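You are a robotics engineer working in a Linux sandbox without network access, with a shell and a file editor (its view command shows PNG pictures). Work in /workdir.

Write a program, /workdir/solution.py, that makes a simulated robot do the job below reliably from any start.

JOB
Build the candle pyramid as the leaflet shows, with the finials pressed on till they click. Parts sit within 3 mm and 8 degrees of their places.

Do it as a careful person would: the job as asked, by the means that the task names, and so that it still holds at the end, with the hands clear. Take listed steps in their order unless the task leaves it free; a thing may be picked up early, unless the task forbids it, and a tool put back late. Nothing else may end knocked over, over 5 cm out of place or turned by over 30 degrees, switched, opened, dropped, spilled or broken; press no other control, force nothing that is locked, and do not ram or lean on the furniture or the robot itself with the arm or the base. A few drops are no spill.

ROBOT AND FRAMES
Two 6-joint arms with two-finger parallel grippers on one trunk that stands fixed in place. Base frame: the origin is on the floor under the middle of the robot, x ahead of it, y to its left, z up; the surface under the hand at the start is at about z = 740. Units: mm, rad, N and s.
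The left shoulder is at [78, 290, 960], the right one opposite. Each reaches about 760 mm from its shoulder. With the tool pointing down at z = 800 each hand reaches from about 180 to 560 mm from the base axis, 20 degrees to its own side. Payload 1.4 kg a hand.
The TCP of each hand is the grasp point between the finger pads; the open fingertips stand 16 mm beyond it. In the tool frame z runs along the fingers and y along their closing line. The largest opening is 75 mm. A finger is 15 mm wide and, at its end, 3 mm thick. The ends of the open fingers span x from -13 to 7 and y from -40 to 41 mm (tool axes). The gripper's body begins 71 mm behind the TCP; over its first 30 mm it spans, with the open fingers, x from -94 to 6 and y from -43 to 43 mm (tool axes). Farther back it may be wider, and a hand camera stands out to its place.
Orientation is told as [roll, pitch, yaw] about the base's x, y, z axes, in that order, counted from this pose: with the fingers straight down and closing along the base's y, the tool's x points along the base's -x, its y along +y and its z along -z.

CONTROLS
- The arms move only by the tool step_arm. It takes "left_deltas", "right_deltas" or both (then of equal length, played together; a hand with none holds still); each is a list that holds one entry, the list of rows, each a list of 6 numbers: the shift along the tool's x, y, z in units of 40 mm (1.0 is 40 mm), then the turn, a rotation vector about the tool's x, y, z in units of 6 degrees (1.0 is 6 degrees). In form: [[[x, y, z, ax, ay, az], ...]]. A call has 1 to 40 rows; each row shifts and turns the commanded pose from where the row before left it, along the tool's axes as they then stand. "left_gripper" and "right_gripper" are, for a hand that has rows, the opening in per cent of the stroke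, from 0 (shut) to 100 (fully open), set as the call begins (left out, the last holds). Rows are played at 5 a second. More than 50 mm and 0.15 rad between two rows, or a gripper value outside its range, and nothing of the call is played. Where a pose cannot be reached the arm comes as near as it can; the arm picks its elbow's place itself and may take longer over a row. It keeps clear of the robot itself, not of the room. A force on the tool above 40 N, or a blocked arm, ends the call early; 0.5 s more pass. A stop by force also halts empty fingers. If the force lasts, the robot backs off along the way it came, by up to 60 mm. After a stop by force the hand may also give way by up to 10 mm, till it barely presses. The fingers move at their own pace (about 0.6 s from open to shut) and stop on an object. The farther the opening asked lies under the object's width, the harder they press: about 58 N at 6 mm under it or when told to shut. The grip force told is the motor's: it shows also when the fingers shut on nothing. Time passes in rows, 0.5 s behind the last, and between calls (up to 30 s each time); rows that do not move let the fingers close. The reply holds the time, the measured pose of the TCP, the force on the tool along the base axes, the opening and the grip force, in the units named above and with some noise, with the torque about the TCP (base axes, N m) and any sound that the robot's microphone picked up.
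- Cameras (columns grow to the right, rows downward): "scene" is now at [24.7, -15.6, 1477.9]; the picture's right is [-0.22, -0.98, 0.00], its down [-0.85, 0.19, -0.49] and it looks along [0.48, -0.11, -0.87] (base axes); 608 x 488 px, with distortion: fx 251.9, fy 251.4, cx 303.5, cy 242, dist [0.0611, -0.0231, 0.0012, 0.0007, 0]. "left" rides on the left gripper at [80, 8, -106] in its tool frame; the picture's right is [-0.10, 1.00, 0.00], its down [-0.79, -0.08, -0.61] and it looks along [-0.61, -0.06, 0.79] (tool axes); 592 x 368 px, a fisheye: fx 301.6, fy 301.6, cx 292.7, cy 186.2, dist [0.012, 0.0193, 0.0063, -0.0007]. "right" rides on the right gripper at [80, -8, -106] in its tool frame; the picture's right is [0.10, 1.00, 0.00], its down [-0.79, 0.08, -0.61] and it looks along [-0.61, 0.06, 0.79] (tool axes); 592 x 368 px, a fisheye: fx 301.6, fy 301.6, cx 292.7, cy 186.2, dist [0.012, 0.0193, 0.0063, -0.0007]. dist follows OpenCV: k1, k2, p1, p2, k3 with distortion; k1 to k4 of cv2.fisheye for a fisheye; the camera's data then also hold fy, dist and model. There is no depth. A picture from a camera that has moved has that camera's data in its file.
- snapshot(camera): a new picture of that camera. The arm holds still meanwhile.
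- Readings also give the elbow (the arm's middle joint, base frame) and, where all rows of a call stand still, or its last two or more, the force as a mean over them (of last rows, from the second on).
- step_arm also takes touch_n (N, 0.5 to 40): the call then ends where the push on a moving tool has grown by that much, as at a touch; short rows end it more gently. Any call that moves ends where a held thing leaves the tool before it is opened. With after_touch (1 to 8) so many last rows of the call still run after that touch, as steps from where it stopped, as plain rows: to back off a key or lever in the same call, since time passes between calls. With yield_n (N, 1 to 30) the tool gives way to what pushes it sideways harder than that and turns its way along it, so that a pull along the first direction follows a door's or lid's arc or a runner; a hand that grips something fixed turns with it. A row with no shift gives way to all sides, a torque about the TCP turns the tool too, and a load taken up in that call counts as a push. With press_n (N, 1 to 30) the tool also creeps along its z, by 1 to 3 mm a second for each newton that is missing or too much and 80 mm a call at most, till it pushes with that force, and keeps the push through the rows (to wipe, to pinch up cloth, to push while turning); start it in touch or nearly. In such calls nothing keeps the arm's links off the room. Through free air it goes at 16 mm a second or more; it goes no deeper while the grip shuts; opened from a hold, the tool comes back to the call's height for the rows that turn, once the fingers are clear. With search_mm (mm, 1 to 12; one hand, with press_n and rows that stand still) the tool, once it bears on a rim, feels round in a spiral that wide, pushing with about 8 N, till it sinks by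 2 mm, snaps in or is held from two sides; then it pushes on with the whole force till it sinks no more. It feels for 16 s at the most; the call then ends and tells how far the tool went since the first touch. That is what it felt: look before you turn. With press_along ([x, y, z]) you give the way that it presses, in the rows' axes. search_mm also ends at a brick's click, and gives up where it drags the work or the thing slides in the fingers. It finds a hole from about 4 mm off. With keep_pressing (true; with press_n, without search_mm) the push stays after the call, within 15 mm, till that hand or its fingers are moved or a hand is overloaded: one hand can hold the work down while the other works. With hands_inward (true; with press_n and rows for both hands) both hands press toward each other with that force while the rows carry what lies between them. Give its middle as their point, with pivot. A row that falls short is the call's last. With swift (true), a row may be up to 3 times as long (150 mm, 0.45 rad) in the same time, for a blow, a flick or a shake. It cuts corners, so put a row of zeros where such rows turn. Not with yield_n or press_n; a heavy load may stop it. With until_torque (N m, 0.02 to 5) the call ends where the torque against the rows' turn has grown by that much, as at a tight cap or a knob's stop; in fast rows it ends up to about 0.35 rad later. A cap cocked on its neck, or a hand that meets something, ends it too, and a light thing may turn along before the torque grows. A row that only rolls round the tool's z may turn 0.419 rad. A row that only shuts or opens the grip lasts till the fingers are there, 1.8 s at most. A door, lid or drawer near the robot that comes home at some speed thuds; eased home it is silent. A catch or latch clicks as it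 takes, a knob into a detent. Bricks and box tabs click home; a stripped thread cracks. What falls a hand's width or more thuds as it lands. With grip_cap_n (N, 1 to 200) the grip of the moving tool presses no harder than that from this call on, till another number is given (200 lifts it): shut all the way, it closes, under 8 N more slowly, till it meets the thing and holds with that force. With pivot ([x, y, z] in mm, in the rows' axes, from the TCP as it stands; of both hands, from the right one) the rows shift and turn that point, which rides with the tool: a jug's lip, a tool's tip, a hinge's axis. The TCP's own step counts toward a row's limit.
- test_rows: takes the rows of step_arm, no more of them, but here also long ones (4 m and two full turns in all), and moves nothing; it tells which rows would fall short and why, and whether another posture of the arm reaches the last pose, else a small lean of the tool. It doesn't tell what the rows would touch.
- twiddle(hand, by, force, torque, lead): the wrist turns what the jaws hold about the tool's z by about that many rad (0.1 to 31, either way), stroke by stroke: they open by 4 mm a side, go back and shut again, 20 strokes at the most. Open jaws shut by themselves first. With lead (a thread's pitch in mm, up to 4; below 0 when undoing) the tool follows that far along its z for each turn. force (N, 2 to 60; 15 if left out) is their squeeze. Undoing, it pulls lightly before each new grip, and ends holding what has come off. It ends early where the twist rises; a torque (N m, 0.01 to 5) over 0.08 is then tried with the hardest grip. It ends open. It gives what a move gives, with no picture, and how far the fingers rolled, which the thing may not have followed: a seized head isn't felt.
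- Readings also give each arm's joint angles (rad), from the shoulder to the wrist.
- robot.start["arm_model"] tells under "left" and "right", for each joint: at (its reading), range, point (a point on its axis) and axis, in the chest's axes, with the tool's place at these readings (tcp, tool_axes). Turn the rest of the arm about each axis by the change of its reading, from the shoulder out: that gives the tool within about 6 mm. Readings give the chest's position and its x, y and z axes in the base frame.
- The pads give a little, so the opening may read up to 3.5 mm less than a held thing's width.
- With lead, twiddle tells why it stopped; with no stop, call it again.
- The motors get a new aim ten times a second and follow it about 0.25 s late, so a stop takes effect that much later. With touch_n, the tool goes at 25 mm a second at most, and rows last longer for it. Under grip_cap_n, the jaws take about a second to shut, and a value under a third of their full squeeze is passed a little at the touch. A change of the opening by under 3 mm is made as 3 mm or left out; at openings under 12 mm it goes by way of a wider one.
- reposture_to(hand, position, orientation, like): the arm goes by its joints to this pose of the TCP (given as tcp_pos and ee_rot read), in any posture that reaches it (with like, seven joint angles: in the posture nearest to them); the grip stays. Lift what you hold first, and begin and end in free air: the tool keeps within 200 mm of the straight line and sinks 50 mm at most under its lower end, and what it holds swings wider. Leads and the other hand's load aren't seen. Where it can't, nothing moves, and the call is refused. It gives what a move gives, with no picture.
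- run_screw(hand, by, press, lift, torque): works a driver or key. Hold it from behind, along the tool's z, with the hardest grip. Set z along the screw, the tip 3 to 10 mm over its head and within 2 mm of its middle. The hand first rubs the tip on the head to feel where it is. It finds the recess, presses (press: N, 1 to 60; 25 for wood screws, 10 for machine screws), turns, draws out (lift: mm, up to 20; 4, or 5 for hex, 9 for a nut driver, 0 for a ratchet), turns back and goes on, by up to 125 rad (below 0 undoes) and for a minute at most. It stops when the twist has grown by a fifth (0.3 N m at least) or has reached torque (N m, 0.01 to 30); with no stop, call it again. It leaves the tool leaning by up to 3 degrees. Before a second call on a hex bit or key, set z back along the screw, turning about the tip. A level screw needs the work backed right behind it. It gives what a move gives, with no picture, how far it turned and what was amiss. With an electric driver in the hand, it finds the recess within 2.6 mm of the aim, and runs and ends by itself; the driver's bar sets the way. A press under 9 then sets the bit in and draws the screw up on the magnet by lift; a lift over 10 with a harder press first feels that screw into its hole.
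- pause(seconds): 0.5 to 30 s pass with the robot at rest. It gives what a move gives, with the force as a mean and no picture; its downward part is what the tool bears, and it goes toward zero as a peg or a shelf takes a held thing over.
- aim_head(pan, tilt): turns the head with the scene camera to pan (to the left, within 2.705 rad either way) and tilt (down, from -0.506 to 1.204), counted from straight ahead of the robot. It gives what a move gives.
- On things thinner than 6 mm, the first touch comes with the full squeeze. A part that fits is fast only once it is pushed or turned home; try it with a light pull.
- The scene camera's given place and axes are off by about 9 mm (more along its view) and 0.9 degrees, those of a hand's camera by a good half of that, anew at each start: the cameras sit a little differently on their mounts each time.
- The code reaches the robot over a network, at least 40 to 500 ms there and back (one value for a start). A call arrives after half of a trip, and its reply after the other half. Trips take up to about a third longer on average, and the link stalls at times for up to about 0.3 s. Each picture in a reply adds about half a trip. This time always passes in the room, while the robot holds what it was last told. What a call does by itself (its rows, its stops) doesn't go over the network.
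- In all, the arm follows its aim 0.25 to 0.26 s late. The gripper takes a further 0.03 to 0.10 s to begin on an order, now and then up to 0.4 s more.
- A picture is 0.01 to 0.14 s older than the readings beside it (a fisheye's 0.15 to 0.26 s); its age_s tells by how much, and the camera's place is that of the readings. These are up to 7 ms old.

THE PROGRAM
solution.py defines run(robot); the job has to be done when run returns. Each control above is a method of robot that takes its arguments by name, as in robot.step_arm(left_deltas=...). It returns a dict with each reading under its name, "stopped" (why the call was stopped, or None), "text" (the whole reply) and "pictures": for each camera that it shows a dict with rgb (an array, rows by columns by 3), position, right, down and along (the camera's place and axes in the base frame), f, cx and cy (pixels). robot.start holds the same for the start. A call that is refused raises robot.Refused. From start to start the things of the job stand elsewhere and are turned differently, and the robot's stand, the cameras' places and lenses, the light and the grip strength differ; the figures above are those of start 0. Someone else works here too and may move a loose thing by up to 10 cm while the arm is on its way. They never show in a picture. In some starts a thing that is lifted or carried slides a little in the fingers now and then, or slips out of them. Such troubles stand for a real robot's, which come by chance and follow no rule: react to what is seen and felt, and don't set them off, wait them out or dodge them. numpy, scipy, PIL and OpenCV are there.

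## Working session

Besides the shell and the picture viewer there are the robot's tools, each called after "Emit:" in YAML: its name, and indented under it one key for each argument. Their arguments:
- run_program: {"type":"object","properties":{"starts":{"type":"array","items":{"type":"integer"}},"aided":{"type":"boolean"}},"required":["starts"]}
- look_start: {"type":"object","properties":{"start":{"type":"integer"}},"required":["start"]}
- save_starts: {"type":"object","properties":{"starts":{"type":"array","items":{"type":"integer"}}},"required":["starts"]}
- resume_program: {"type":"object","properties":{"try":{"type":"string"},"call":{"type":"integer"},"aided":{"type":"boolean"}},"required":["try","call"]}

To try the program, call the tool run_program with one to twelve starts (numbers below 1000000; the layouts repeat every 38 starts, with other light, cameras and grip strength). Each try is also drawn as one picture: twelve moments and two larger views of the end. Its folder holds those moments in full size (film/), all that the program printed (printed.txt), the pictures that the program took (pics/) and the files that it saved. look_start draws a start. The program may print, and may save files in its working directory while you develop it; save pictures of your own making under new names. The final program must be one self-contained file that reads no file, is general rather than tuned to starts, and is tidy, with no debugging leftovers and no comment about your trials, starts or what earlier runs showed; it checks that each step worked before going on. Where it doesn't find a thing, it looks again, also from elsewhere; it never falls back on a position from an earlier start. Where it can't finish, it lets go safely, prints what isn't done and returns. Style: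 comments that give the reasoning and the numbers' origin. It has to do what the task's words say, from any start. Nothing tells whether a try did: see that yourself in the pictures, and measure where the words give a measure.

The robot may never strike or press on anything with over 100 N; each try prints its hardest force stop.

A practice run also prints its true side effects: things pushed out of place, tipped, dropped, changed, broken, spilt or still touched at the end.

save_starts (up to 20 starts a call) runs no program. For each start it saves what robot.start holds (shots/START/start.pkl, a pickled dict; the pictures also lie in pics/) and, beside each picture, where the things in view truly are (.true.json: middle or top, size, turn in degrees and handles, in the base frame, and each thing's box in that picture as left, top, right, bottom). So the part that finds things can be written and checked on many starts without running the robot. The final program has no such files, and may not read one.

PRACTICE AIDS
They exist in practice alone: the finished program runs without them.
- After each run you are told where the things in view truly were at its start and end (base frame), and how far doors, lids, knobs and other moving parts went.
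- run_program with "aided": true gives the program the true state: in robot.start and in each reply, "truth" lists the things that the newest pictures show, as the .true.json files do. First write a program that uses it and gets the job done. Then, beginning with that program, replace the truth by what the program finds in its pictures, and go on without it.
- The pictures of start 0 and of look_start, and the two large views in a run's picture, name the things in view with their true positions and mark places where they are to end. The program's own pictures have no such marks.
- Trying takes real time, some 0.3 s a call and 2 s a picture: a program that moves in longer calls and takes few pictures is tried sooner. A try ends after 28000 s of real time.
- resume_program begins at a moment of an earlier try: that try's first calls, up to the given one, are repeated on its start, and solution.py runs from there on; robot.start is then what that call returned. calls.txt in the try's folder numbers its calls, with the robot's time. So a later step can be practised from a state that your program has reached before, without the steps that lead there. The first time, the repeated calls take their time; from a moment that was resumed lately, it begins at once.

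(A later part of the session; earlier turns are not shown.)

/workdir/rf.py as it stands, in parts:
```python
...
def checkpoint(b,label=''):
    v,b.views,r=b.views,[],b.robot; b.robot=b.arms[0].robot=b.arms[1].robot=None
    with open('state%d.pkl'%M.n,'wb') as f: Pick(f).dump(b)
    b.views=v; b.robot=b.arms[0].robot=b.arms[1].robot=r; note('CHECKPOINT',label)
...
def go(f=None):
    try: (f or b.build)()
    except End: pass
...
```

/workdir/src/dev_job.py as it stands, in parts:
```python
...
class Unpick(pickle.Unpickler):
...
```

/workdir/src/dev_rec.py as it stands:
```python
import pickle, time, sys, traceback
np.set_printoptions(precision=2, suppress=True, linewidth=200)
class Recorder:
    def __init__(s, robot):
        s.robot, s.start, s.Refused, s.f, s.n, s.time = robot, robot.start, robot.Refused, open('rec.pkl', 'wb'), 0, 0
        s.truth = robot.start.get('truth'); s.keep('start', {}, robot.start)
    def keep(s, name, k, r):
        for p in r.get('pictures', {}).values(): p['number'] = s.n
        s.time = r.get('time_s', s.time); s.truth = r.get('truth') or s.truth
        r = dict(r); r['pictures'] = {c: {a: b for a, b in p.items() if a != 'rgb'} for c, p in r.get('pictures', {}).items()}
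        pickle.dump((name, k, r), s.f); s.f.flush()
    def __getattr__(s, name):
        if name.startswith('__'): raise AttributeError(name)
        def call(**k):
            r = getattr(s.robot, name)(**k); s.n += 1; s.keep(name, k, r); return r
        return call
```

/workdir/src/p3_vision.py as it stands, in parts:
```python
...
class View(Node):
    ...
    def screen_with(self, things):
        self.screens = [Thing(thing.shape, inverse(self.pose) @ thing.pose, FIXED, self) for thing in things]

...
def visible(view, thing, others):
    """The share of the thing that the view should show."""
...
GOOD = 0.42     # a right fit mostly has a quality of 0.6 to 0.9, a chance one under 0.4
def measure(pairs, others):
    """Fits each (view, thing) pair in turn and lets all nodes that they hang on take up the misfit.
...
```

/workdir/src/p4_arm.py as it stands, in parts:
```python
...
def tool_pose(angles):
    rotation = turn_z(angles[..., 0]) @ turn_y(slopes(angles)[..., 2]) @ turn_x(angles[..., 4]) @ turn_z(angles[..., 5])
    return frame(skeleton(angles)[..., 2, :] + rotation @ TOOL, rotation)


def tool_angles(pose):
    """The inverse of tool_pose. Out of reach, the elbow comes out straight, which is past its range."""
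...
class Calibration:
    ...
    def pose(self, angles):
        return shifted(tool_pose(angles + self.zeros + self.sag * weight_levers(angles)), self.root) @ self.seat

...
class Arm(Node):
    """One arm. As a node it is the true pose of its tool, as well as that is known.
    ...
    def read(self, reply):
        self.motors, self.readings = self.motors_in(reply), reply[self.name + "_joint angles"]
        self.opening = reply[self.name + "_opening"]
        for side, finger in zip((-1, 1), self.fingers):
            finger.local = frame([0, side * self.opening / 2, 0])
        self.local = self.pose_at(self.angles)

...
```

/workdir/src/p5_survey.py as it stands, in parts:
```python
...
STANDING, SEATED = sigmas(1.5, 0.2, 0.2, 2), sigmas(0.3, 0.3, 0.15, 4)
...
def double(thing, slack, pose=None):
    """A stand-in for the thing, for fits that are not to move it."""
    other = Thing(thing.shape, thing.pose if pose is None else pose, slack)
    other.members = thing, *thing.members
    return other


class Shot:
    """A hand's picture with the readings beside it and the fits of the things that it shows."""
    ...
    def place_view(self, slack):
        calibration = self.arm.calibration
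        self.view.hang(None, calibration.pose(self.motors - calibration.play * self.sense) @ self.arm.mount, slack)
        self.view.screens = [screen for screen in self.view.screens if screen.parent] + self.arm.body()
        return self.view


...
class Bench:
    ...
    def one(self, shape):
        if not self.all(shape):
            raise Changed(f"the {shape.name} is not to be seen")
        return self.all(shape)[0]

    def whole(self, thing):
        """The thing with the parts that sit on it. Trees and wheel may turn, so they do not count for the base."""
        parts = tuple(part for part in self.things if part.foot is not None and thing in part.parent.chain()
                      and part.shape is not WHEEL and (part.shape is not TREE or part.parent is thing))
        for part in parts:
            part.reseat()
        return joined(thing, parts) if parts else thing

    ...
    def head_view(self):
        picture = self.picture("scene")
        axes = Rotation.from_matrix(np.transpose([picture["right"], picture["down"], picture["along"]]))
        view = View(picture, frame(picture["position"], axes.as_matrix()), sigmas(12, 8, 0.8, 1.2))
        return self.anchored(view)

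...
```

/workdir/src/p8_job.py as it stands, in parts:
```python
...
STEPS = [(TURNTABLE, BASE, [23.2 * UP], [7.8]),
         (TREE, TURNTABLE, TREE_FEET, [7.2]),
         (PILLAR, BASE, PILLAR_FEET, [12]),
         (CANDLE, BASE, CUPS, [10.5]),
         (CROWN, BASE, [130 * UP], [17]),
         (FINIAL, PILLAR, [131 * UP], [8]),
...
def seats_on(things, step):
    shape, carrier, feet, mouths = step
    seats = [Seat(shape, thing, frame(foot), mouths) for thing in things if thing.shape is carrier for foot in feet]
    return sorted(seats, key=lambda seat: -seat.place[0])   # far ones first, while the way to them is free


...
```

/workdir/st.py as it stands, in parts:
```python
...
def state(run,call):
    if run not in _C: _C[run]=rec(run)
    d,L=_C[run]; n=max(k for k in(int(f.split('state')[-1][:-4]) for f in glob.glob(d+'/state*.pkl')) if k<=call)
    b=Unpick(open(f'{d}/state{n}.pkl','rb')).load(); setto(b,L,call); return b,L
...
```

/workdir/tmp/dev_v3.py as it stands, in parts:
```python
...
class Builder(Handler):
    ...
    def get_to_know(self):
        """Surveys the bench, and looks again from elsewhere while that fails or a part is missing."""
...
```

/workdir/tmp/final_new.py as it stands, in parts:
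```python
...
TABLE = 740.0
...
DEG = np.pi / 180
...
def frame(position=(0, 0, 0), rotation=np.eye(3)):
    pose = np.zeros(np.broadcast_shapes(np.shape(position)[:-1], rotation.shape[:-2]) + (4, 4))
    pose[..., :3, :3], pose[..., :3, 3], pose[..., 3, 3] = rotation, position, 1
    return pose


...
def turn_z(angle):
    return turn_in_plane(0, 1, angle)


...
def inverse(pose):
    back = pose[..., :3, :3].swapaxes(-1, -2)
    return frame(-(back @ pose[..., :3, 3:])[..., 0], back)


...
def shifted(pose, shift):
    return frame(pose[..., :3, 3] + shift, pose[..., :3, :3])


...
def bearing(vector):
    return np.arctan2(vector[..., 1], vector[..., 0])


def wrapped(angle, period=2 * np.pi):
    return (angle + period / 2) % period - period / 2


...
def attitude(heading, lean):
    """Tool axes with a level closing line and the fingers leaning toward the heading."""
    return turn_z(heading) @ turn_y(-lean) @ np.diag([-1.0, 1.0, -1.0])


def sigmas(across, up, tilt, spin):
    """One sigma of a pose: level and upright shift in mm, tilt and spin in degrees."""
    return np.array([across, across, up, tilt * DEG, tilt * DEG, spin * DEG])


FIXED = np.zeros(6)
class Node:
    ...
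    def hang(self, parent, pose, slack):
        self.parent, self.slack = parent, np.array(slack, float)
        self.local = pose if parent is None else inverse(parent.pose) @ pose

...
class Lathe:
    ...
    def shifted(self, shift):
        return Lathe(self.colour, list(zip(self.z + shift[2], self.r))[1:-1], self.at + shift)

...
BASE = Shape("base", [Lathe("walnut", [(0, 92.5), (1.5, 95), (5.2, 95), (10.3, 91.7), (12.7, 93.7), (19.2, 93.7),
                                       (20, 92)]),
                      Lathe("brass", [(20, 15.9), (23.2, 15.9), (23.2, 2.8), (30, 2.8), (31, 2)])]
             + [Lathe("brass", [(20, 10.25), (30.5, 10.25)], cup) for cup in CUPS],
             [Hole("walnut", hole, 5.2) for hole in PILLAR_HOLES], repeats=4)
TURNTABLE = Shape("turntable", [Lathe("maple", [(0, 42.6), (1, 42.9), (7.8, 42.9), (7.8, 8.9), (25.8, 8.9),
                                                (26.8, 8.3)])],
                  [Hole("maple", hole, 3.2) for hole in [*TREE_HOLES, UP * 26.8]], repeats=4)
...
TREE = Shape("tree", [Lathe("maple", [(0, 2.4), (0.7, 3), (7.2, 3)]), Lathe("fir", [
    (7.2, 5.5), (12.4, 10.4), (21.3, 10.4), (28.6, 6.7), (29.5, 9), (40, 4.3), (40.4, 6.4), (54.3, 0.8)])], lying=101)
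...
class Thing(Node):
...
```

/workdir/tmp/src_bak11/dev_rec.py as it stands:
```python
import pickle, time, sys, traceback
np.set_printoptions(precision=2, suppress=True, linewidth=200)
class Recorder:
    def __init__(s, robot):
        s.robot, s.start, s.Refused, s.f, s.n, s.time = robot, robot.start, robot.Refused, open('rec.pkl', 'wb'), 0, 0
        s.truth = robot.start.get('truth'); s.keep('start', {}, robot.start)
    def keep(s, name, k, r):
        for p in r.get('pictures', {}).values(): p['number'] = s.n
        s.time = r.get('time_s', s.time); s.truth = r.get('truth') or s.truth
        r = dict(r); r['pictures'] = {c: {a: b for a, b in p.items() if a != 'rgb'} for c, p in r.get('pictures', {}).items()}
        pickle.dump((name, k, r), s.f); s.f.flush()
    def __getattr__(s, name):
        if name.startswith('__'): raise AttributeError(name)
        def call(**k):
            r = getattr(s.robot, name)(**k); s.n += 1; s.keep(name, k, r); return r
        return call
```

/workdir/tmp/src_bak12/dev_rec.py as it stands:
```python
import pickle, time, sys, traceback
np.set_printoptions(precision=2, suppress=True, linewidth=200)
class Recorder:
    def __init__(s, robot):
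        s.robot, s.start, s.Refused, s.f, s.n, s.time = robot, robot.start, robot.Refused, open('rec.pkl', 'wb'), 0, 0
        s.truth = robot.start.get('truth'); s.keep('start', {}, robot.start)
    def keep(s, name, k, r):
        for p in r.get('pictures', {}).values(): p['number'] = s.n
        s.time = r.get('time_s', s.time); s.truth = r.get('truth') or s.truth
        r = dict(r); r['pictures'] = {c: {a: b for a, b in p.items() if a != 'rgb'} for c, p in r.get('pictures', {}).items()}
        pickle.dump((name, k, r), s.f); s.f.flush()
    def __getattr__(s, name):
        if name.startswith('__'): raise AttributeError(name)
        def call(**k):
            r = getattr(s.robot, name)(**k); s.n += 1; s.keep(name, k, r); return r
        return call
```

```bash
cd /workdir && cat src/p2_shapes.py | sed -n 95,290p
```

```text
    def __init__(self, colour, corners, seams=()):
        self.colour, self.corners = colour, np.array(corners, float)
        hull = ConvexHull(self.corners)
        self.normals, self.offsets, self.faces = hull.equations[:, :3], hull.equations[:, 3], hull.simplices
        edges = [(f, g, *np.delete(self.faces[f], k)) for (f, k), g in np.ndenumerate(hull.neighbors) if f < g]
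        self.edges = np.array([edge for edge in edges if not any(set(edge[2:]) <= set(seam) for seam in seams)])

    def outline(self, eye, spacing):
        facing = self.normals @ eye + self.offsets > 0
        for f, g, a, b in self.edges[facing[self.edges[:, 0]] != facing[self.edges[:, 1]]]:
            along = self.corners[b] - self.corners[a]
            count = round(np.linalg.norm(along) / spacing / 2)
            share = (np.arange(count)[:, None] + 0.5) / max(count, 1)
            yield self.corners[a] + share * along, along, self.normals[f] + self.normals[g]

    def hides(self, points, eye, margin):
        height = points @ self.normals.T + self.offsets - margin
        rate = (eye - points) @ self.normals.T + 1e-12
        first = np.where(rate < 0, -height / rate, 0).max(1).clip(0)
        return first < np.where(rate > 0, -height / rate, 1).min(1).clip(None, 1)

    def distance(self, points):
        return (points @ self.normals.T + self.offsets).max(1)

    def skin(self, spacing):
        points = []
        for a, b, c in self.corners[self.faces]:
            n = int(2 * max(np.linalg.norm([b - a, c - a], axis=1)) / spacing) + 1
            points += [a + (b - a) * i / n + (c - a) * j / n for i in range(n + 1) for j in range(n + 1 - i)]
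        points = np.array(points)
        return np.r_[self.corners, points[np.unique(points // spacing, axis=0, return_index=True)[1]]]


def box(colour, xs, ys, zs):
    return Block(colour, list(itertools.product(xs, ys, zs)))


class Hole:
    """The mouth of a hole in a level face of the given colour."""

    def __init__(self, colour, centre, radius):
        self.colour, self.centre, self.radius = colour, np.array(centre, float), radius

    def outline(self, eye, spacing):
        if unit(eye - self.centre)[2] > 0.25:
            out = ring_directions(self.radius, spacing)
            yield self.centre + out * self.radius, np.cross(UP, out), -out


class Shape:
    """Solids and holes in a part's own frame: the origin under its foot, z along its axis.

    It looks the same so many times (repeats) in a turn about z, or at any angle if that is 0.
    If it can lie on its side, lying is how many degrees its axis then is from upright.
    """

    def __init__(self, name, solids, holes=(), repeats=0, lying=0):
        self.name, self.solids, self.holes, self.repeats, self.lying = name, solids, list(holes), repeats, lying * DEG
        self.skins = [solid.skin(np.clip(np.ptp(solid.skin(30.0), axis=0).max() / 20, 2.5, 9)) for solid in solids]
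        self.skin = np.vstack(self.skins)
        self.height = self.skin[:, 2].max()
        self.radius = np.hypot(*self.skin[:, :2].T).max()
        self.middle = (self.skin.min(0) + self.skin.max(0)) / 2
        self.reach = np.linalg.norm(self.skin - self.middle, axis=1).max()
        self.is_small = self.reach < 35

    def outline(self, eye, spacing):
        """Rows of point, tangent, outward direction and the number of the colour inside."""
        rows = [np.zeros((0, 10))]
        for piece in self.solids + self.holes:
            for vectors in piece.outline(eye, spacing):
                colour = np.full((len(vectors[0]), 1), COLOUR_NAMES.index(piece.colour))
                rows.append(np.hstack([*np.broadcast_arrays(*vectors), colour]))
        rows = np.vstack(rows)
        return rows[~self.hides(rows[:, :3], eye, -0.3)]

    def hides(self, points, eye, margin):
        return np.any([solid.hides(points, eye, margin) for solid in self.solids], axis=0)

    def distance(self, points):
        return np.min([solid.distance(points) for solid in self.solids], axis=0)

    def resting(self, tilt=0.0, height=0.0):
        """Its pose at that tilt on a level face, with its middle over the origin."""
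        rotation = turn_y(tilt)
        return frame([-(rotation @ self.middle)[0], 0, height - (self.skin @ rotation[2]).min()], rotation)

    def rests(self, height=0.0):
        return [self.resting(0, height)] + [self.resting(self.lying, height)] * (self.lying > 0)


def four(radius, degrees, height=0.0):
    return level((degrees + 90 * np.arange(4)) * DEG) * radius + UP * height


def vane(angle):
    outline = [(17, 5.3), (71.4, 17.2), (84.8, 10.1)]
    corners = np.array([(x, side * y, z) for x, y in outline for side in (-1, 1) for z in (-1, 1)])
    return Block("maple", moved(frame(UP * 14.2, turn_z(angle) @ turn_x(30 * DEG)), corners))


# The parts were measured by fitting these outlines to many close pictures, and with the gripper.
PILLAR_HOLES, CUPS, TREE_HOLES = four(58, 45, 20), four(80, 0, 20), four(30, 0, 8)
PILLAR_FEET, TREE_FEET = PILLAR_HOLES - 12 * UP, TREE_HOLES - 7.4 * UP
BASE = Shape("base", [Lathe("walnut", [(0, 92.5), (1.5, 95), (5.2, 95), (10.3, 91.7), (12.7, 93.7), (19.2, 93.7),
                                       (20, 92)]),
                      Lathe("brass", [(20, 15.9), (23.2, 15.9), (23.2, 2.8), (30, 2.8), (31, 2)])]
             + [Lathe("brass", [(20, 10.25), (30.5, 10.25)], cup) for cup in CUPS],
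             [Hole("walnut", hole, 5.2) for hole in PILLAR_HOLES], repeats=4)
TURNTABLE = Shape("turntable", [Lathe("maple", [(0, 42.6), (1, 42.9), (7.8, 42.9), (7.8, 8.9), (25.8, 8.9),
                                                (26.8, 8.3)])],
                  [Hole("maple", hole, 3.2) for hole in [*TREE_HOLES, UP * 26.8]], repeats=4)
CROWN = Shape("crown", [Lathe("cherry", [(0, 65.1), (6.2, 70.1), (7, 70.1), (9, 68.6), (9, 15.8), (25, 15.8)])],
              [Hole("cherry", hole, 4.2) for hole in four(58, 45, 9)] + [Hole("cherry", UP * 25, 3.5)], repeats=4)
WHEEL = Shape("vane wheel", [Lathe("cherry", [(0, 16.8), (22.8, 16.8), (26.8, 8.9), (42, 8.9), (46, 6.6)])]
              + [vane(45 * DEG * k) for k in range(8)], repeats=8)
PILLAR = Shape("pillar", [Lathe("maple", [
    (0, 4), (1, 5), (12, 5), (12, 9), (23.1, 9), (27.2, 6.6), (30.1, 8.1), (34.8, 6.4), (46, 8.7), (55.6, 9), (79, 7.2),
    (98.2, 5.9), (102.8, 8), (106.5, 5.8), (110.8, 9), (122, 9), (122, 4), (138, 4), (139, 3)])], lying=90)
CANDLE = Shape("candle", [Lathe("red", [(0, 6.3), (1, 6.95), (57.8, 6.95), (62.2, 4.7), (65.7, 1.1)])], lying=90)
TREE = Shape("tree", [Lathe("maple", [(0, 2.4), (0.7, 3), (7.2, 3)]), Lathe("fir", [
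    (7.2, 5.5), (12.4, 10.4), (21.3, 10.4), (28.6, 6.7), (29.5, 9), (40, 4.3), (40.4, 6.4), (54.3, 0.8)])], lying=101)
FINIAL = Shape("finial", [Lathe("walnut", [
    (0, 8.8), (10.6, 8.8), (13.5, 5.5), (17.4, 7.7), (21.8, 7.9), (26.7, 5.1), (30.8, 1.2)])], lying=95)
SHAFT = Shape("fan shaft", [Lathe("steel", [(0, 2.3), (0.8, 2.95), (128.4, 2.95)]),
                            Lathe("walnut", [(128.4, 5.7), (130.4, 7.9), (147.2, 7.9), (148.6, 6.9)]),
                            Lathe("steel", [(148.6, 2.95), (161.2, 2.95), (162, 2.3)])], lying=88)
WIDE_RACK = Shape("wide rack", [box("beech", (-50.5, 50.5), (-95.7, 95.7), (0, 25))], repeats=2)
LONG_RACK = Shape("long rack", [box("beech", (-22.6, 22.6), (-118.5, 118.5), (0, 25))], repeats=2)
LEAFLET = Shape("leaflet", [Block("paper", [(x + back, y, z) for x, z in ((0, 0), (111, 275)) for y in (-210, 210)
                                            for back in (0, 3)])], repeats=1)
# Pieces of larger things: base and long rack are slid by the first two, and the shaft stands in the third.
CUP = Shape("cup", [Lathe("brass", [(0, 10.25), (10.5, 10.25)])])
BAR = Shape("bar", [box("beech", (-15, 15), (-22.6, 22.6), (0, 25))], repeats=2)
SLEEVE = Shape("sleeve", [Lathe("brass", [(25, 5), (51, 5)])])


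def finger(side):
    """A finger with its pad at y = 0: cross-sections from its tip on, and the web behind them."""
    cuts = np.array([[(6.8, 0, 16), (6.8, 2.6, 16), (-4.2, 0, 16), (-4.2, 2.6, 16)],
                     [(6.7, 0.8, -10.6), (6.7, 7.5, -10.6), (-17.5, 0, 1.6), (-17.5, 7, 1.6)],
                     [(7, 1, -52.4), (7, 22.5, -47.1), (-48.5, 2.2, -32.7), (-48.5, 15, -32.7)],
                     [(7, 1, -70), (8.3, 25, -70), (-48, 1, -70), (-48, 25, -70)]]) * [1, side, 1]
    web = np.array([(-93, 3, -49), (-93, 14, -49), (-94, 3, -70), (-94, 25, -70)]) * [1, side, 1]
    return ([Block("hand", np.r_[cuts[k], cuts[k + 1]], [range(4 * (k > 0)), range(4, 8)]) for k in range(3)]
            + [Block("hand", np.r_[cuts[2, 2:], cuts[3, 2:], web], [range(4)])])


FINGERS = [Shape("finger", finger(side)) for side in (-1, 1)]
PALM = Shape("palm", [box("hand", (-97, 9), (-48, 48), (-90, -61))])
# What a hand's own camera does not see: the gripper's end block and motor, the camera and its stalk.
WRIST = Shape("wrist", [box("hand", (-97, -72), (-30, 30), (-110, -90)),
                        Lathe("hand", [(-200, 31), (-90, 31)], (-44, 0)),
                        box("hand", (74, 100), (-21, 21), (-131, -105)),
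                        box("hand", (-15, 74), (-16, 16), (-131, -115))])
# The robot's own plate, and the pedestal on it that an arm stands on.
PLATE_FRONT, PLATE_TOP = 151, 850
PEDESTAL = Shape("pedestal", [Lathe("hand", [(0, 62), (245, 62)])])
PLATE = Shape("piece of plate", [box("hand", (0, PLATE_FRONT + 6), (-50, 50), (0, PLATE_TOP + 6 - TABLE))])


class Thing(Node):
    members = ()    # the things that it stands for, if it is an assembly
    foot = None     # where it sits on its parent, once it is part of the pyramid
    clicked, presses = False, 0

    def __init__(self, shape, local, slack, parent=None):
        super().__init__(local, slack, parent)
        self.shape = shape

    def reseat(self):
        """Takes back what looks have shifted a seated part by, since its fit does not let it wander."""
        if self.foot is not None:
            self.local = frame(self.foot, turn_z(bearing(self.local[:3, 0]) * (self.shape in (TURNTABLE, WHEEL))))

    @property
    def middle(self):
        return moved(self.pose, self.shape.middle)

    @property
    def top(self):
        return moved(self.pose, self.shape.skin)[:, 2].max()


@functools.lru_cache(8)
def joined(carrier, parts):
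    """One thing for a carrier and the turned parts that stand in it, so that all their edges count together."""
    own, into = carrier.shape, inverse(carrier.pose)
    solids = [solid.shifted(moved(into, part.place)) for part in parts for solid in part.shape.solids]
    whole = Thing(Shape(own.name, own.solids + solids, own.holes), np.eye(4), FIXED, carrier)
    whole.members = carrier, *parts
    return whole
```

```bash
cd /workdir && cat src/p3_vision.py | sed -n 1,235p; awk '$1>=260' runs/rf2064/log.txt | cut -c1-170 | grep -v "settle" | head -50; tail -1 runs/rf2064/log.txt
```

```text
# ---------------------------------------------------------------- pictures

def sample(image, pixels):
    """The image between its pixels, at an array of (column, row) pairs with three axes."""
    return cv2.remap(image, pixels.astype(np.float32), None, cv2.INTER_CUBIC, borderMode=cv2.BORDER_REPLICATE)


def tints_of(rgb):
    red, green, blue = cv2.split(cv2.GaussianBlur(np.float32(rgb), (0, 0), 0.8) + 3)
    return [np.log(red / green), np.log(blue / green), np.log((red + green + blue) / 3)]


def bench_tint(rgb):
    """The bench's tint in a picture that shows much of it. Under any cast it is the greenest of the common ones."""
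    tints = np.reshape(tints_of(rgb), (3, -1)).T[::47]
    shares = cKDTree(tints[:, :2]).query_ball_point(tints[:, :2], 0.03, return_length=True) / len(tints)
    common = tints[shares >= min(0.015, shares.max())]
    return np.median(common[np.argsort(common[:, :2].sum(1))[:len(tints) // 50]], 0)


class View(Node):
    """One picture, as a node at its camera. Its screens are the hands, as they stood at the time."""

    def __init__(self, picture, local, slack, parent=None):
        super().__init__(local, slack, parent)
        self.rgb = np.asarray(picture["rgb"], np.uint8)
        self.size = np.array(self.rgb.shape[1::-1])
        self.focal = np.array([picture["f"], picture.get("fy", picture["f"])])
        self.centre = np.array([picture["cx"], picture["cy"]])
        self.lens, self.fisheye = picture["dist"], picture["model"] == "fisheye"
        self.bench, self.shade, self.screens = picture["bench"], np.zeros((1, 1), np.float32), []
        self.balance()

    def screen_with(self, things):
        self.screens = [Thing(thing.shape, inverse(self.pose) @ thing.pose, FIXED, self) for thing in things]

    def clear_of(self, things):
        """A mask of the pixels that none of the things covers."""
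        mask = np.ones(self.rgb.shape[:2], np.uint8)
        for thing in things:
            pose = inverse(self.pose) @ thing.pose
            for points in thing.shape.skins:
                points = moved(pose, points)
                if (points[:, 2] > 0).sum() > 2:
                    cv2.fillConvexPoly(mask, cv2.convexHull(np.int32(self.pixels(points[points[:, 2] > 0]) + 0.5)), 0)
        return cv2.erode(mask, np.ones((5, 5)), borderValue=0)

    def pixels(self, points):
        """Where points, given in the camera's frame, are in the picture."""
        k = self.lens
        if self.fisheye:
            off_axis = np.hypot(points[..., 0], points[..., 1]) + 1e-9
            angle = np.arctan2(off_axis, points[..., 2]).clip(None, 1.6)
            u = angle ** 2
            flat = points[..., :2] * (angle * np.polyval([*k[::-1], 1], u) / off_axis)[..., None]
        else:
            x, y = np.moveaxis(points[..., :2] / points[..., 2:].clip(1), -1, 0)
            u = (x * x + y * y).clip(None, 3.5)
            gain = np.polyval([k[4], k[1], k[0], 1], u)
            flat = np.stack([x * gain + 2 * k[2] * x * y + k[3] * (u + 2 * x * x),
                             y * gain + 2 * k[3] * x * y + k[2] * (u + 2 * y * y)], -1)
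        return flat * self.focal + self.centre

    def project(self, points):
        return self.pixels(moved(inverse(self.pose), points))

    def shows(self, pixels, border=3):
        return ((pixels > border) & (pixels < self.size - 1 - border)).all(-1)

    def tints(self):
        """For each pixel the three numbers of its colour, and how much shade lies on the bench near it."""
        return cv2.merge([*tints_of(self.rgb), cv2.resize(self.shade, self.rgb.shape[1::-1])])

    def balance(self):
        """Finds the bench's tint in this picture, starting from the camera's usual one, and the shade on it."""
        tints = self.tints()[2::4, 2::4]
        for width in (0.07, 0.05, 0.04):
            near = np.linalg.norm(tints[..., :2] - self.bench[:2], axis=2) < width
            if near.mean() > 0.02:
                self.bench = np.r_[np.median(tints[near, :2], 0), np.percentile(tints[near, 2], 70)]
        near = np.linalg.norm(tints[..., :2] - self.bench[:2], axis=2) < 0.12
        total, weight = (cv2.GaussianBlur(near * value, (0, 0), 2.5) for value in (self.bench[2] - tints[..., 2], 1.0))
        self.shade = np.float32(total / (weight + 0.05)).clip(0)

    def likeness(self, colour, tints=None):
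        """How well each pixel goes with the colour, lit or shaded, from 0 to 1."""
        model, tints = np.float32(COLOURS[colour]), self.tints() if tints is None else tints
        off = tints[..., :3] - np.float32(self.bench) - model[:3]
        off[..., 2] += np.clip(-off[..., 2], 0, tints[..., 3])
        return 1 / (1 + (((off / model[3:]) ** 2).sum(-1) / 6) ** 3)

    def contrast(self):
        """Brightness and two colour differences, since shading changes the latter less."""
        mix = np.float32([[1 / 3, 1 / 3, 1 / 3], [1, -1, 0], [0.35, 0.35, -0.7]])
        return cv2.GaussianBlur(cv2.transform(self.rgb.astype(np.float32), mix), (0, 0), 0.6)


class Fit:
    """Lays a shape's outline over the edges in a picture.

    It leaves the pose in the camera's frame, the information matrix of that pose, and the
    quality: about the share of the outline that has an edge with the right colour inside.
    """
    EDGE_NOISE = 0.7    # px; well over one edge's scatter, as neighbouring points err alike
    SHADED = 165.0      # so near the camera a thing is in the hand's shade
    FEWEST = 12

    def __init__(self, view, shape, guess, covariance, screens):
        self.view, self.shape, self.guess, self.pose, self.screens = view, shape, guess, guess, screens
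        self.contrast, self.tints = view.contrast(), view.tints()
        self.covariance = covariance + 1e-10 * np.eye(6)
        self.information, self.pull = np.zeros((6, 6)), np.zeros(6)
        self.quality = 0.0
        if self.draw() and self.search(1.0) > 6 and self.draw():
            self.search(0.25)
        for reach in (3.0, 2.0, 1.5):
            if self.draw():
                self.refine(reach)
        self.contrast = self.tints = None

    def draw(self):
        """Works out the visible outline in pixels and how a twist of the shape moves it."""
        view, pose = self.view, self.pose
        spacing = 2.5 * np.linalg.norm(moved(pose, self.shape.middle)) / view.focal[0]
        rows = self.shape.outline(inverse(pose)[:3, 3], spacing)
        whole = max(len(rows), 1)
        rows = rows[view.shows(view.pixels(moved(pose, rows[:, :3])))]
        for shape, into in self.screens:
            rows = rows[~shape.hides(moved(into @ pose, rows[:, :3]), into[:3, 3], 1.0)]
        self.count, self.share = len(rows), len(rows) / whole
        points = rows[:, :3]
        self.pixels = view.pixels(moved(pose, points))
        by_shift = (view.pixels(moved(pose, points[:, None] + 0.01 * np.eye(3))) - self.pixels[:, None]) / 0.01
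        by_shift = by_shift.transpose(0, 2, 1)
        self.flow = np.concatenate([by_shift, np.cross(points[:, None], by_shift)], -1)
        along, out = (np.einsum("nij,nj->ni", by_shift, rows[:, k:k + 3]) for k in (3, 6))
        across = unit(along[:, ::-1] * [1, -1])
        self.normals = across * np.sign((across * out).sum(1, keepdims=True))
        # Spinning a turned part about its own axis leaves its outline where it is.
        self.flow[np.abs(np.cross(points, rows[:, 6:9])[:, 2]) < 1e-6, :, 5] = 0
        self.colours, self.worth = rows[:, 9].astype(int), np.ones(self.count)
        if self.shape.is_small:
            # Where a part stands out only against itself, as a tree's tiers do, no clear edge can be expected.
            eye, beside = inverse(pose)[:3, 3], points + unit(rows[:, 6:9])
            self.worth -= 0.8 * self.shape.hides(2 * beside - eye, eye, 0)
        return self.count >= self.FEWEST

    def search(self, scale):
        """Tries many poses, ever closer around the best ones; returns how far in px it looked."""
        pick = slice(None, None, self.count // 160 + 1)
        pixels, normals, colours = self.pixels[pick], self.normals[pick], self.colours[pick]
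        root = np.linalg.cholesky(self.covariance) * scale
        flow = self.flow[pick] @ root
        spread, axes = np.linalg.eigh(np.einsum("nij,nik->jk", flow, flow) / len(flow))
        spread, flow = np.sqrt(spread.clip(1e-9)), np.float32(flow @ axes)
        if spread.max() < 0.6:
            return 0
        low = np.maximum(pixels.min(0) - 4 * spread.max() - 8, 0).astype(int)
        high = np.minimum(pixels.max(0) + 4 * spread.max() + 8, self.view.size).astype(int)
        window = np.s_[low[1]:high[1], low[0]:high[0]]
        contrast = self.contrast[window]
        dx, dy = (cv2.Sobel(contrast, -1, *order, scale=1 / 8) for order in ((1, 0), (0, 1)))
        edges = [self.strength(np.linalg.norm(dx * np.float32(x) + dy * np.float32(y), axis=2), contrast[..., 0])
                 for x, y, _ in level(np.arange(8) * np.pi / 8)]
        edges = [np.maximum(edge - 0.6 * edges[k - 4], 0) for k, edge in enumerate(edges)]
        kinds, kind = np.unique(colours, return_inverse=True)
        fills = [self.view.likeness(COLOUR_NAMES[k], self.tints[window]) for k in kinds]
        slant = np.round(bearing(normals) * 8 / np.pi).astype(int) % 8
        random = np.random.default_rng(0)
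        best, blur, width = np.zeros((1, 6)), np.clip(spread.max() / 3, 1, 8), np.full(6, 1.4)
        while blur > 0.6:
            size = np.ones((int(blur) // 2 * 2 + 1,) * 2)
            maps = np.stack([cv2.GaussianBlur(cv2.dilate(edge, size), (0, 0), 0.7 * blur) for edge in edges]
                            + [cv2.GaussianBlur(fill, (0, 0), 0.7 * blur) for fill in fills])

            def read(layer, at):
                at = np.clip(at + np.float32(0.5 - low), 0, np.float32(high - low - 1)).astype(np.int32)
                return maps[layer, at[..., 1], at[..., 0]].mean(1)

            for _ in range(2):
                tries = np.r_[best, best[random.integers(len(best), size=600)] + random.normal(size=(600, 6)) * width]
                at = np.float32(pixels) + (flow @ np.float32(tries.T)).transpose(2, 0, 1)
                step = np.float32(normals * (1 + 0.6 * blur))
                score = read(slant, at) + 0.8 * read(8 + kind, at - step) - 0.5 * read(8 + kind, at + step)
                best = tries[np.argsort(0.004 * (tries ** 2).sum(1) - score)[:8]]
                width = np.minimum(0.7 * blur / spread, 0.5)
            blur /= 1.8
        self.pose = self.pose @ twist(root @ axes @ (best[0] * (spread > 0.3)))
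        return spread.max()

    @staticmethod
    def strength(slope, brightness):
        """From 0 to 1; half at a step per px of about three times the grain."""
        ratio = (slope / (1.5 + 0.03 * brightness)) ** 2
        return ratio / (1 + ratio)

    def refine(self, reach):
        """One robust least-squares step toward the nearest clear edges within the reach (px)."""
        offsets = np.arange(-4.5, 4.6, 0.5)
        spots = self.pixels[:, None] + offsets[:, None] * self.normals[:, None]
        sideways = (self.normals[:, ::-1] * [1, -1])[:, None]
        strips = np.mean([sample(self.contrast, spots + sideways * s) for s in (-0.9, 0, 0.9)], 0)
        slope = np.linalg.norm(strips[:, 2:] - strips[:, :-2], axis=2)
        before, here, after, offsets = slope[:, :-2], slope[:, 1:-1], slope[:, 2:], offsets[2:-2]
        merit = here * ((here >= before) & (here > after)) * np.exp(-(offsets / reach) ** 2 / 2)
        peak = np.arange(self.count), merit.argmax(1)
        bend = np.minimum(before + after - 2 * here, -1e-6)
        self.gaps = offsets[peak[1]] + ((before - after) / bend)[peak].clip(-1, 1) / 4
        within = self.pixels + (self.gaps[:, None].clip(-1, 1) - 1.8) * self.normals
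        inside = sample(self.tints, within[:, None])[:, 0]
        fill = np.zeros(self.count)
        for k in np.unique(self.colours):
            fill[self.colours == k] = self.view.likeness(COLOUR_NAMES[k], inside[self.colours == k])
        under_hand = np.linalg.norm(moved(self.pose, self.shape.middle)) < self.SHADED
        fill += (1 - fill) * (inside[:, 3] - 0.2 + under_hand).clip(0, 0.6)    # deep shade shows little of a colour
        clear = self.strength(here[peak], strips[:, 9, 0]) * (merit[peak] > 0)
        # A seventh unknown lets the whole outline swell, as blur and gloss make it do.
        rates = np.c_[np.einsum("ni,nij->nj", self.normals, self.flow), np.ones(self.count)]
        prior = np.zeros((7, 7))
        prior[:6, :6], prior[6, 6] = np.linalg.inv(self.covariance), 1 / 0.3 ** 2
        drift, step = np.r_[twist_of(inverse(self.guess) @ self.pose), 0], np.zeros(7)
        for _ in range(4):
            self.weights = clear * (0.3 + 0.7 * fill) / (1 + ((self.gaps - rates @ step) / (0.4 * reach)) ** 4)
            weighted = rates.T * self.weights / self.EDGE_NOISE ** 2
            step = np.linalg.solve(weighted @ rates + prior, weighted @ self.gaps - prior @ drift)
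        normal, pull = weighted @ rates, weighted @ (self.gaps - rates[:, :6] @ step[:6])
        swell = normal[:6, 6] / (normal[6, 6] + prior[6, 6])
        self.information, self.pull = normal[:6, :6] - np.outer(swell, normal[6, :6]), pull[:6] - swell * pull[6]
        self.pose = self.pose @ twist(step[:6])
        close = clear / (1 + (self.gaps - rates @ step) ** 4)
        self.quality = np.average(close * (0.25 + 0.75 * fill), weights=self.worth)


def screens_of(view, thing, others):
    """What may hide some of the thing, each shape with the camera's pose in its frame."""
  59   base move base [-40.   0.   0.] 28.00 5.25 4.27
```

```bash
cd /workdir && SRC=/workdir/tmp/dev_v3.py; export SRC; cat > tmp/only_survey.py <<'E'
go(lambda: (b.get_to_know(), checkpoint(b,'survey')))
E
time python rf.py 058_start2053 70 tmp/only_survey.py; ls runs/rf2053; tail -2 runs/rf2064/log.txt;  sed -n 235,353p src/p3_vision.py
```

```text
log.txt
state57.pkl
  75   look 3 cr69 va73 ba62 arm [1.6 1.1 1.1]
  75   base now [590.96  13.67 740.15] 33.16
    """What may hide some of the thing, each shape with the camera's pose in its frame."""
    eye, sight = view.place, thing.middle - view.place
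    screens = []
    for other in others + view.screens:
        middle = other.middle - eye
        share = np.clip(middle @ sight / (sight @ sight), 0, 1)
        near = np.linalg.norm(middle - share * sight) < other.shape.reach + share * thing.shape.reach
        if near and other not in (thing, *thing.members):
            screens.append((other.shape, inverse(other.pose) @ view.pose))
    return screens


def unhidden(points, eye, others):
    """The share of the points that can be seen from the eye."""
    seen, sight = np.ones(len(points), bool), points.mean(0) - eye
    for other in others:
        if np.linalg.norm(np.cross(other.middle - eye, unit(sight))) < other.shape.reach + np.ptp(points, axis=0).max():
            into = inverse(other.pose)
            seen &= ~other.shape.hides(moved(into, points), moved(into, eye), 0.5)
    return seen.mean()


def visible(view, thing, others):
    """The share of the thing that the view should show."""
    points = thing.shape.skin[::len(thing.shape.skin) // 30 + 1]
    points = moved(inverse(view.pose) @ thing.pose, points)
    seen = view.shows(view.pixels(points), 6)
    for shape, into in screens_of(view, thing, others) if seen.any() else ():
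        seen &= ~shape.hides(moved(into, points), into[:3, 3], -0.5)
    return seen.mean()


GOOD = 0.42     # a right fit mostly has a quality of 0.6 to 0.9, a chance one under 0.4


def measure(pairs, others):
    """Fits each (view, thing) pair in turn and lets all nodes that they hang on take up the misfit.

    This is a Kalman filter over the nodes' slack. It returns the fits; poor ones change nothing.
    """
    nodes = list(dict.fromkeys(node for view, thing in pairs for node in view.chain() + thing.chain()))
    covariance = np.diag(np.ravel([node.slack for node in nodes]) ** 2)
    fits = []
    for view, thing in pairs:
        into = inverse(thing.pose)
        rates = np.hstack([adjoint(into @ node.slack_frame()) * ((node in thing.chain()) - (node in view.chain()))
                           for node in nodes])
        spread = rates @ covariance @ rates.T
        fit = Fit(view, thing.shape, inverse(into @ view.pose), spread, screens_of(view, thing, others))
        fits.append(fit)
        if fit.quality > GOOD:
            gain = covariance @ rates.T @ np.linalg.inv(np.eye(6) + fit.information @ spread)
            steps = gain @ (fit.information @ twist_of(inverse(fit.guess) @ fit.pose) + fit.pull)
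            covariance = covariance - gain @ fit.information @ rates @ covariance
            covariance = (covariance + covariance.T) / 2
            for node, step in zip(nodes, steps.reshape(-1, 6)):
                node.adjust(step)
    return fits


# Points all over the bench, four to the width of the smallest part.
GRID_STEP = 4.0
GRID = np.moveaxis(np.mgrid[120:900:GRID_STEP, -520:580:GRID_STEP, TABLE:TABLE + 1], 0, -1)[:, :, 0]


def probes(shape, pose):
    """Points in a posed shape and points beside it, as rows of (point, number of its colour, weight)."""
    random, count = np.random.default_rng(0), max(40, int(shape.reach))
    points = random.uniform(shape.skin.min(0), shape.skin.max(0), (40 * count, 3))
    depths = np.array([solid.distance(points) for solid in shape.solids])
    within = np.flatnonzero(depths.min(0) < 0)[:count]
    colours = np.array([COLOUR_NAMES.index(solid.colour) for solid in shape.solids])[depths.argmin(0)[within]]
    inside, skin = moved(pose, points[within]), moved(pose, shape.skin)
    around = random.uniform(skin.min(0) - 16, skin.max(0) + 16, (15 * count, 3))[:, :2]
    around = around[np.abs(cKDTree(skin[:, :2]).query(around)[0] - 13) < 3][:count]
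    nearest = cKDTree(inside[:, :2]).query(around, 8)[1][np.arange(len(around)), np.arange(len(around)) % 8]
    return np.r_[np.c_[inside, colours, np.full(len(inside), 1 / len(inside))],
                 np.c_[around, inside[nearest, 2], colours[nearest], np.full(len(around), -1 / len(around))]]


class Evidence:
    """How well several pictures agree on a colour in the space over the bench, known things left out."""

    def __init__(self, views, known):
        self.views, self.layers, self.likenesses = views, {}, {}
        self.masks = [np.float32(view.clear_of(view.screens + known)) for view in views]

    def slices(self, colour, height):
        """For each picture, over the grid at that height: the likeness where it is seen, and whether it is."""
        if colour not in self.likenesses:
            self.likenesses[colour] = [cv2.merge([view.likeness(colour) * mask, mask])
                                       for view, mask in zip(self.views, self.masks)]
        return np.array([cv2.remap(image, np.float32(view.project(GRID + UP * height)), None, cv2.INTER_LINEAR)
                         for view, image in zip(self.views, self.likenesses[colour])])

    def layer(self, colour, height):
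        if (colour, height) not in self.layers:
            total = self.slices(colour, height).sum(0)
            self.layers[colour, height] = total[..., 0] / (total[..., 1] + 0.1 * len(self.views))
        return self.layers[colour, height]

    def likely_poses(self, shape, rests):
        """The places where the colours go best with the shape in one of its resting poses, best first."""
        poses, scores = [], []
        for rest in rests:
            period = 360 if tilt_of(rest) > 0.1 else 360 // shape.repeats if shape.repeats == 2 else 1
            rows = probes(shape, rest)
            layers = [np.float32(weight) * self.layer(COLOUR_NAMES[int(colour)], 10 * max(round(z / 10), 1) - 1)
                      for z, colour, weight in rows[:, 2:]]
            for rotation in turn_z(np.arange(0, period, 30 if shape.reach < 45 else 10) * DEG):
                cells = np.round(rows[:, :3] @ rotation.T / GRID_STEP).astype(int)[:, :2]
                poses.append(frame(rotation=rotation) @ rest)
                scores.append(sum(np.roll(layer, -cell, (0, 1)) for layer, cell in zip(layers, cells)))
        best, which = np.max(scores, 0), np.argmax(scores, 0)
        peaks = np.argwhere((best == ndimage.maximum_filter(best, 7)) & (best > max(0.1, 0.3 * best.max())))
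        peaks = sorted(map(tuple, peaks), key=lambda peak: -best[peak])
        return [(best[peak], shifted(poses[which[peak]], GRID[peak])) for peak in peaks]


real	0m29.511s
user	0m28.448s
sys	0m0.769s
```

```bash
cd /workdir && cat > uv.py <<'E'
"""Views of an unrecorded run's pictures, on a replayed survey's state."""
import os; os.environ['OMP_NUM_THREADS']='1'; os.environ['OPENBLAS_NUM_THREADS']='1'
import sys,pickle,glob,json
os.makedirs('/workdir/tmp/w',exist_ok=True); os.chdir('/workdir/tmp/w')
exec(compile(''.join(open(f).read() for f in sorted(glob.glob('/workdir/src/p[1-8]*.py'))+['/workdir/src/dev_rec.py','/workdir/src/dev_job.py']),'dev','exec'))
def pic(f):
    p=json.load(open(f[:-4]+'.json')); p['rgb']=cv2.imread(f)[...,::-1].copy(); return p
def cam_pose(p): return frame(p['position'],Rotation.from_matrix(np.transpose([p['right'],p['down'],p['along']])).as_matrix())
class R0: start=pickle.load(open('/workdir/shots/0/start.pkl','rb'))
MOUNTS={h:inverse(shifted(tool_pose(Arm(R0,h).motors),[60,300*f,960]))@cam_pose(R0.start['pictures'][h]) for h,f in(('left',1),('right',-1))}
def files(run): return {int(f.split('/')[-1].split('_')[0]):f for f in sorted(glob.glob(f'/workdir/runs/{run}/pics/*.png'))}
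def load(path): return Unpick(open(path,'rb')).load()
def view_of(b,f,opening=75):
    h=f.split('_')[-1][:-4]; p=dict(pic(f),bench=b.casts[h])
    if h=='scene':
        b.picture=lambda c:p; return b.head_view()
    a=b.arms[h=='right']; q=tool_angles(shifted(cam_pose(p)@inverse(MOUNTS[h]),-np.array([60,300*a.side,960]))); P=tool_pose(q); s=-a.side
    a.trim=np.eye(4); a.read({h+'_tcp_pos':P[:3,3]+[60,-300*s,960],h+'_ee_rot':Rotation.from_matrix(P[:3,:3]@attitude(0,0)).as_euler('xyz'),h+'_joint angles':[s*q[0],q[1],0,q[2],q[3],s*q[4]+np.pi/2,s*q[5]],h+'_opening':opening,'heard':None,'text':''})
    shot=Shot(a,p); shot.view.screen_with(a.hand); return shot.place_view(sigmas(2,2,0.3,0.3))
E
cat > tmp/t72.py <<'E'
exec(open('/workdir/uv.py').read())
b=load('/workdir/runs/rf2053/state57.pkl'); F=files('058_start2053')
base=b.one(BASE); base.hang(None,frame([553,-29,TABLE],turn_z(39*DEG)),STANDING)
tt=b.one(TURNTABLE); s=seats_on([base],STEPS[0])[0]; tt.hang(None,s.pose,SEATED); s.keep(tt)
b.things=[base,tt]
for s in seats_on([tt],STEPS[1]): t=Thing(TREE,s.pose,SEATED); s.keep(t); b.things.append(t)
out=[]
for n in sorted(F):
    if n<330 or 'scene' in F[n]: continue
    v=view_of(b,F[n],30); v.slack=sigmas(5,3,.5,1)
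    if visible(v,base,[])<.4: continue
    fit=measure([(v,double(base,FIXED))],b.things)[0]
    if fit.quality<GOOD: continue
    v.slack=sigmas(.5,.5,.05,.05); w=b.whole(tt); d=double(w,sigmas(.3,.3,.15,8)); f2=measure([(v,d)],b.things)[0]
    if f2.quality>GOOD: out.append('%d%s:%.0f'%(n,F[n].split('_')[-1][0],wrapped(bearing(d.pose[:3,0])-bearing(base.pose[:3,0]),90*DEG)/DEG))
print(' '.join(out))
E
time python tmp/t72.py; tail -1 runs/rf2064/log.txt
```

```text
334l:1 344l:1 347l:1 351l:1 359l:1 366l:-0 371l:-1 375l:-2 385r:1 390r:1 392l:-0 393r:1 401r:1 427r:1 428l:1 433r:1 434l:1 439r:1 440l:1 442r:1 443l:1 455r:1 456l:1 458r:1 459l:-0 465r:1 467l:0 469r:1 470l:0 472r:0 473l:0 481r:-8 482l:-8 484r:-8 485l:-8 490r:-7 491l:-8 493r:-8 494l:-8 496r:-8 497l:-8 504r:-8 505l:-9 512l:-9 515l:-9 519l:-9 554l:-11 562l:-11 571l:-8 572r:-7 596l:-8 624l:-8 654l:-8 677l:-8 678r:-8 683r:-8 687r:-8 699r:-8
 152 DIVERGED right /workdir/runs/058_start2064/pics/152_left.png
real	0m20.757s
user	0m19.224s
sys	0m1.049s
```

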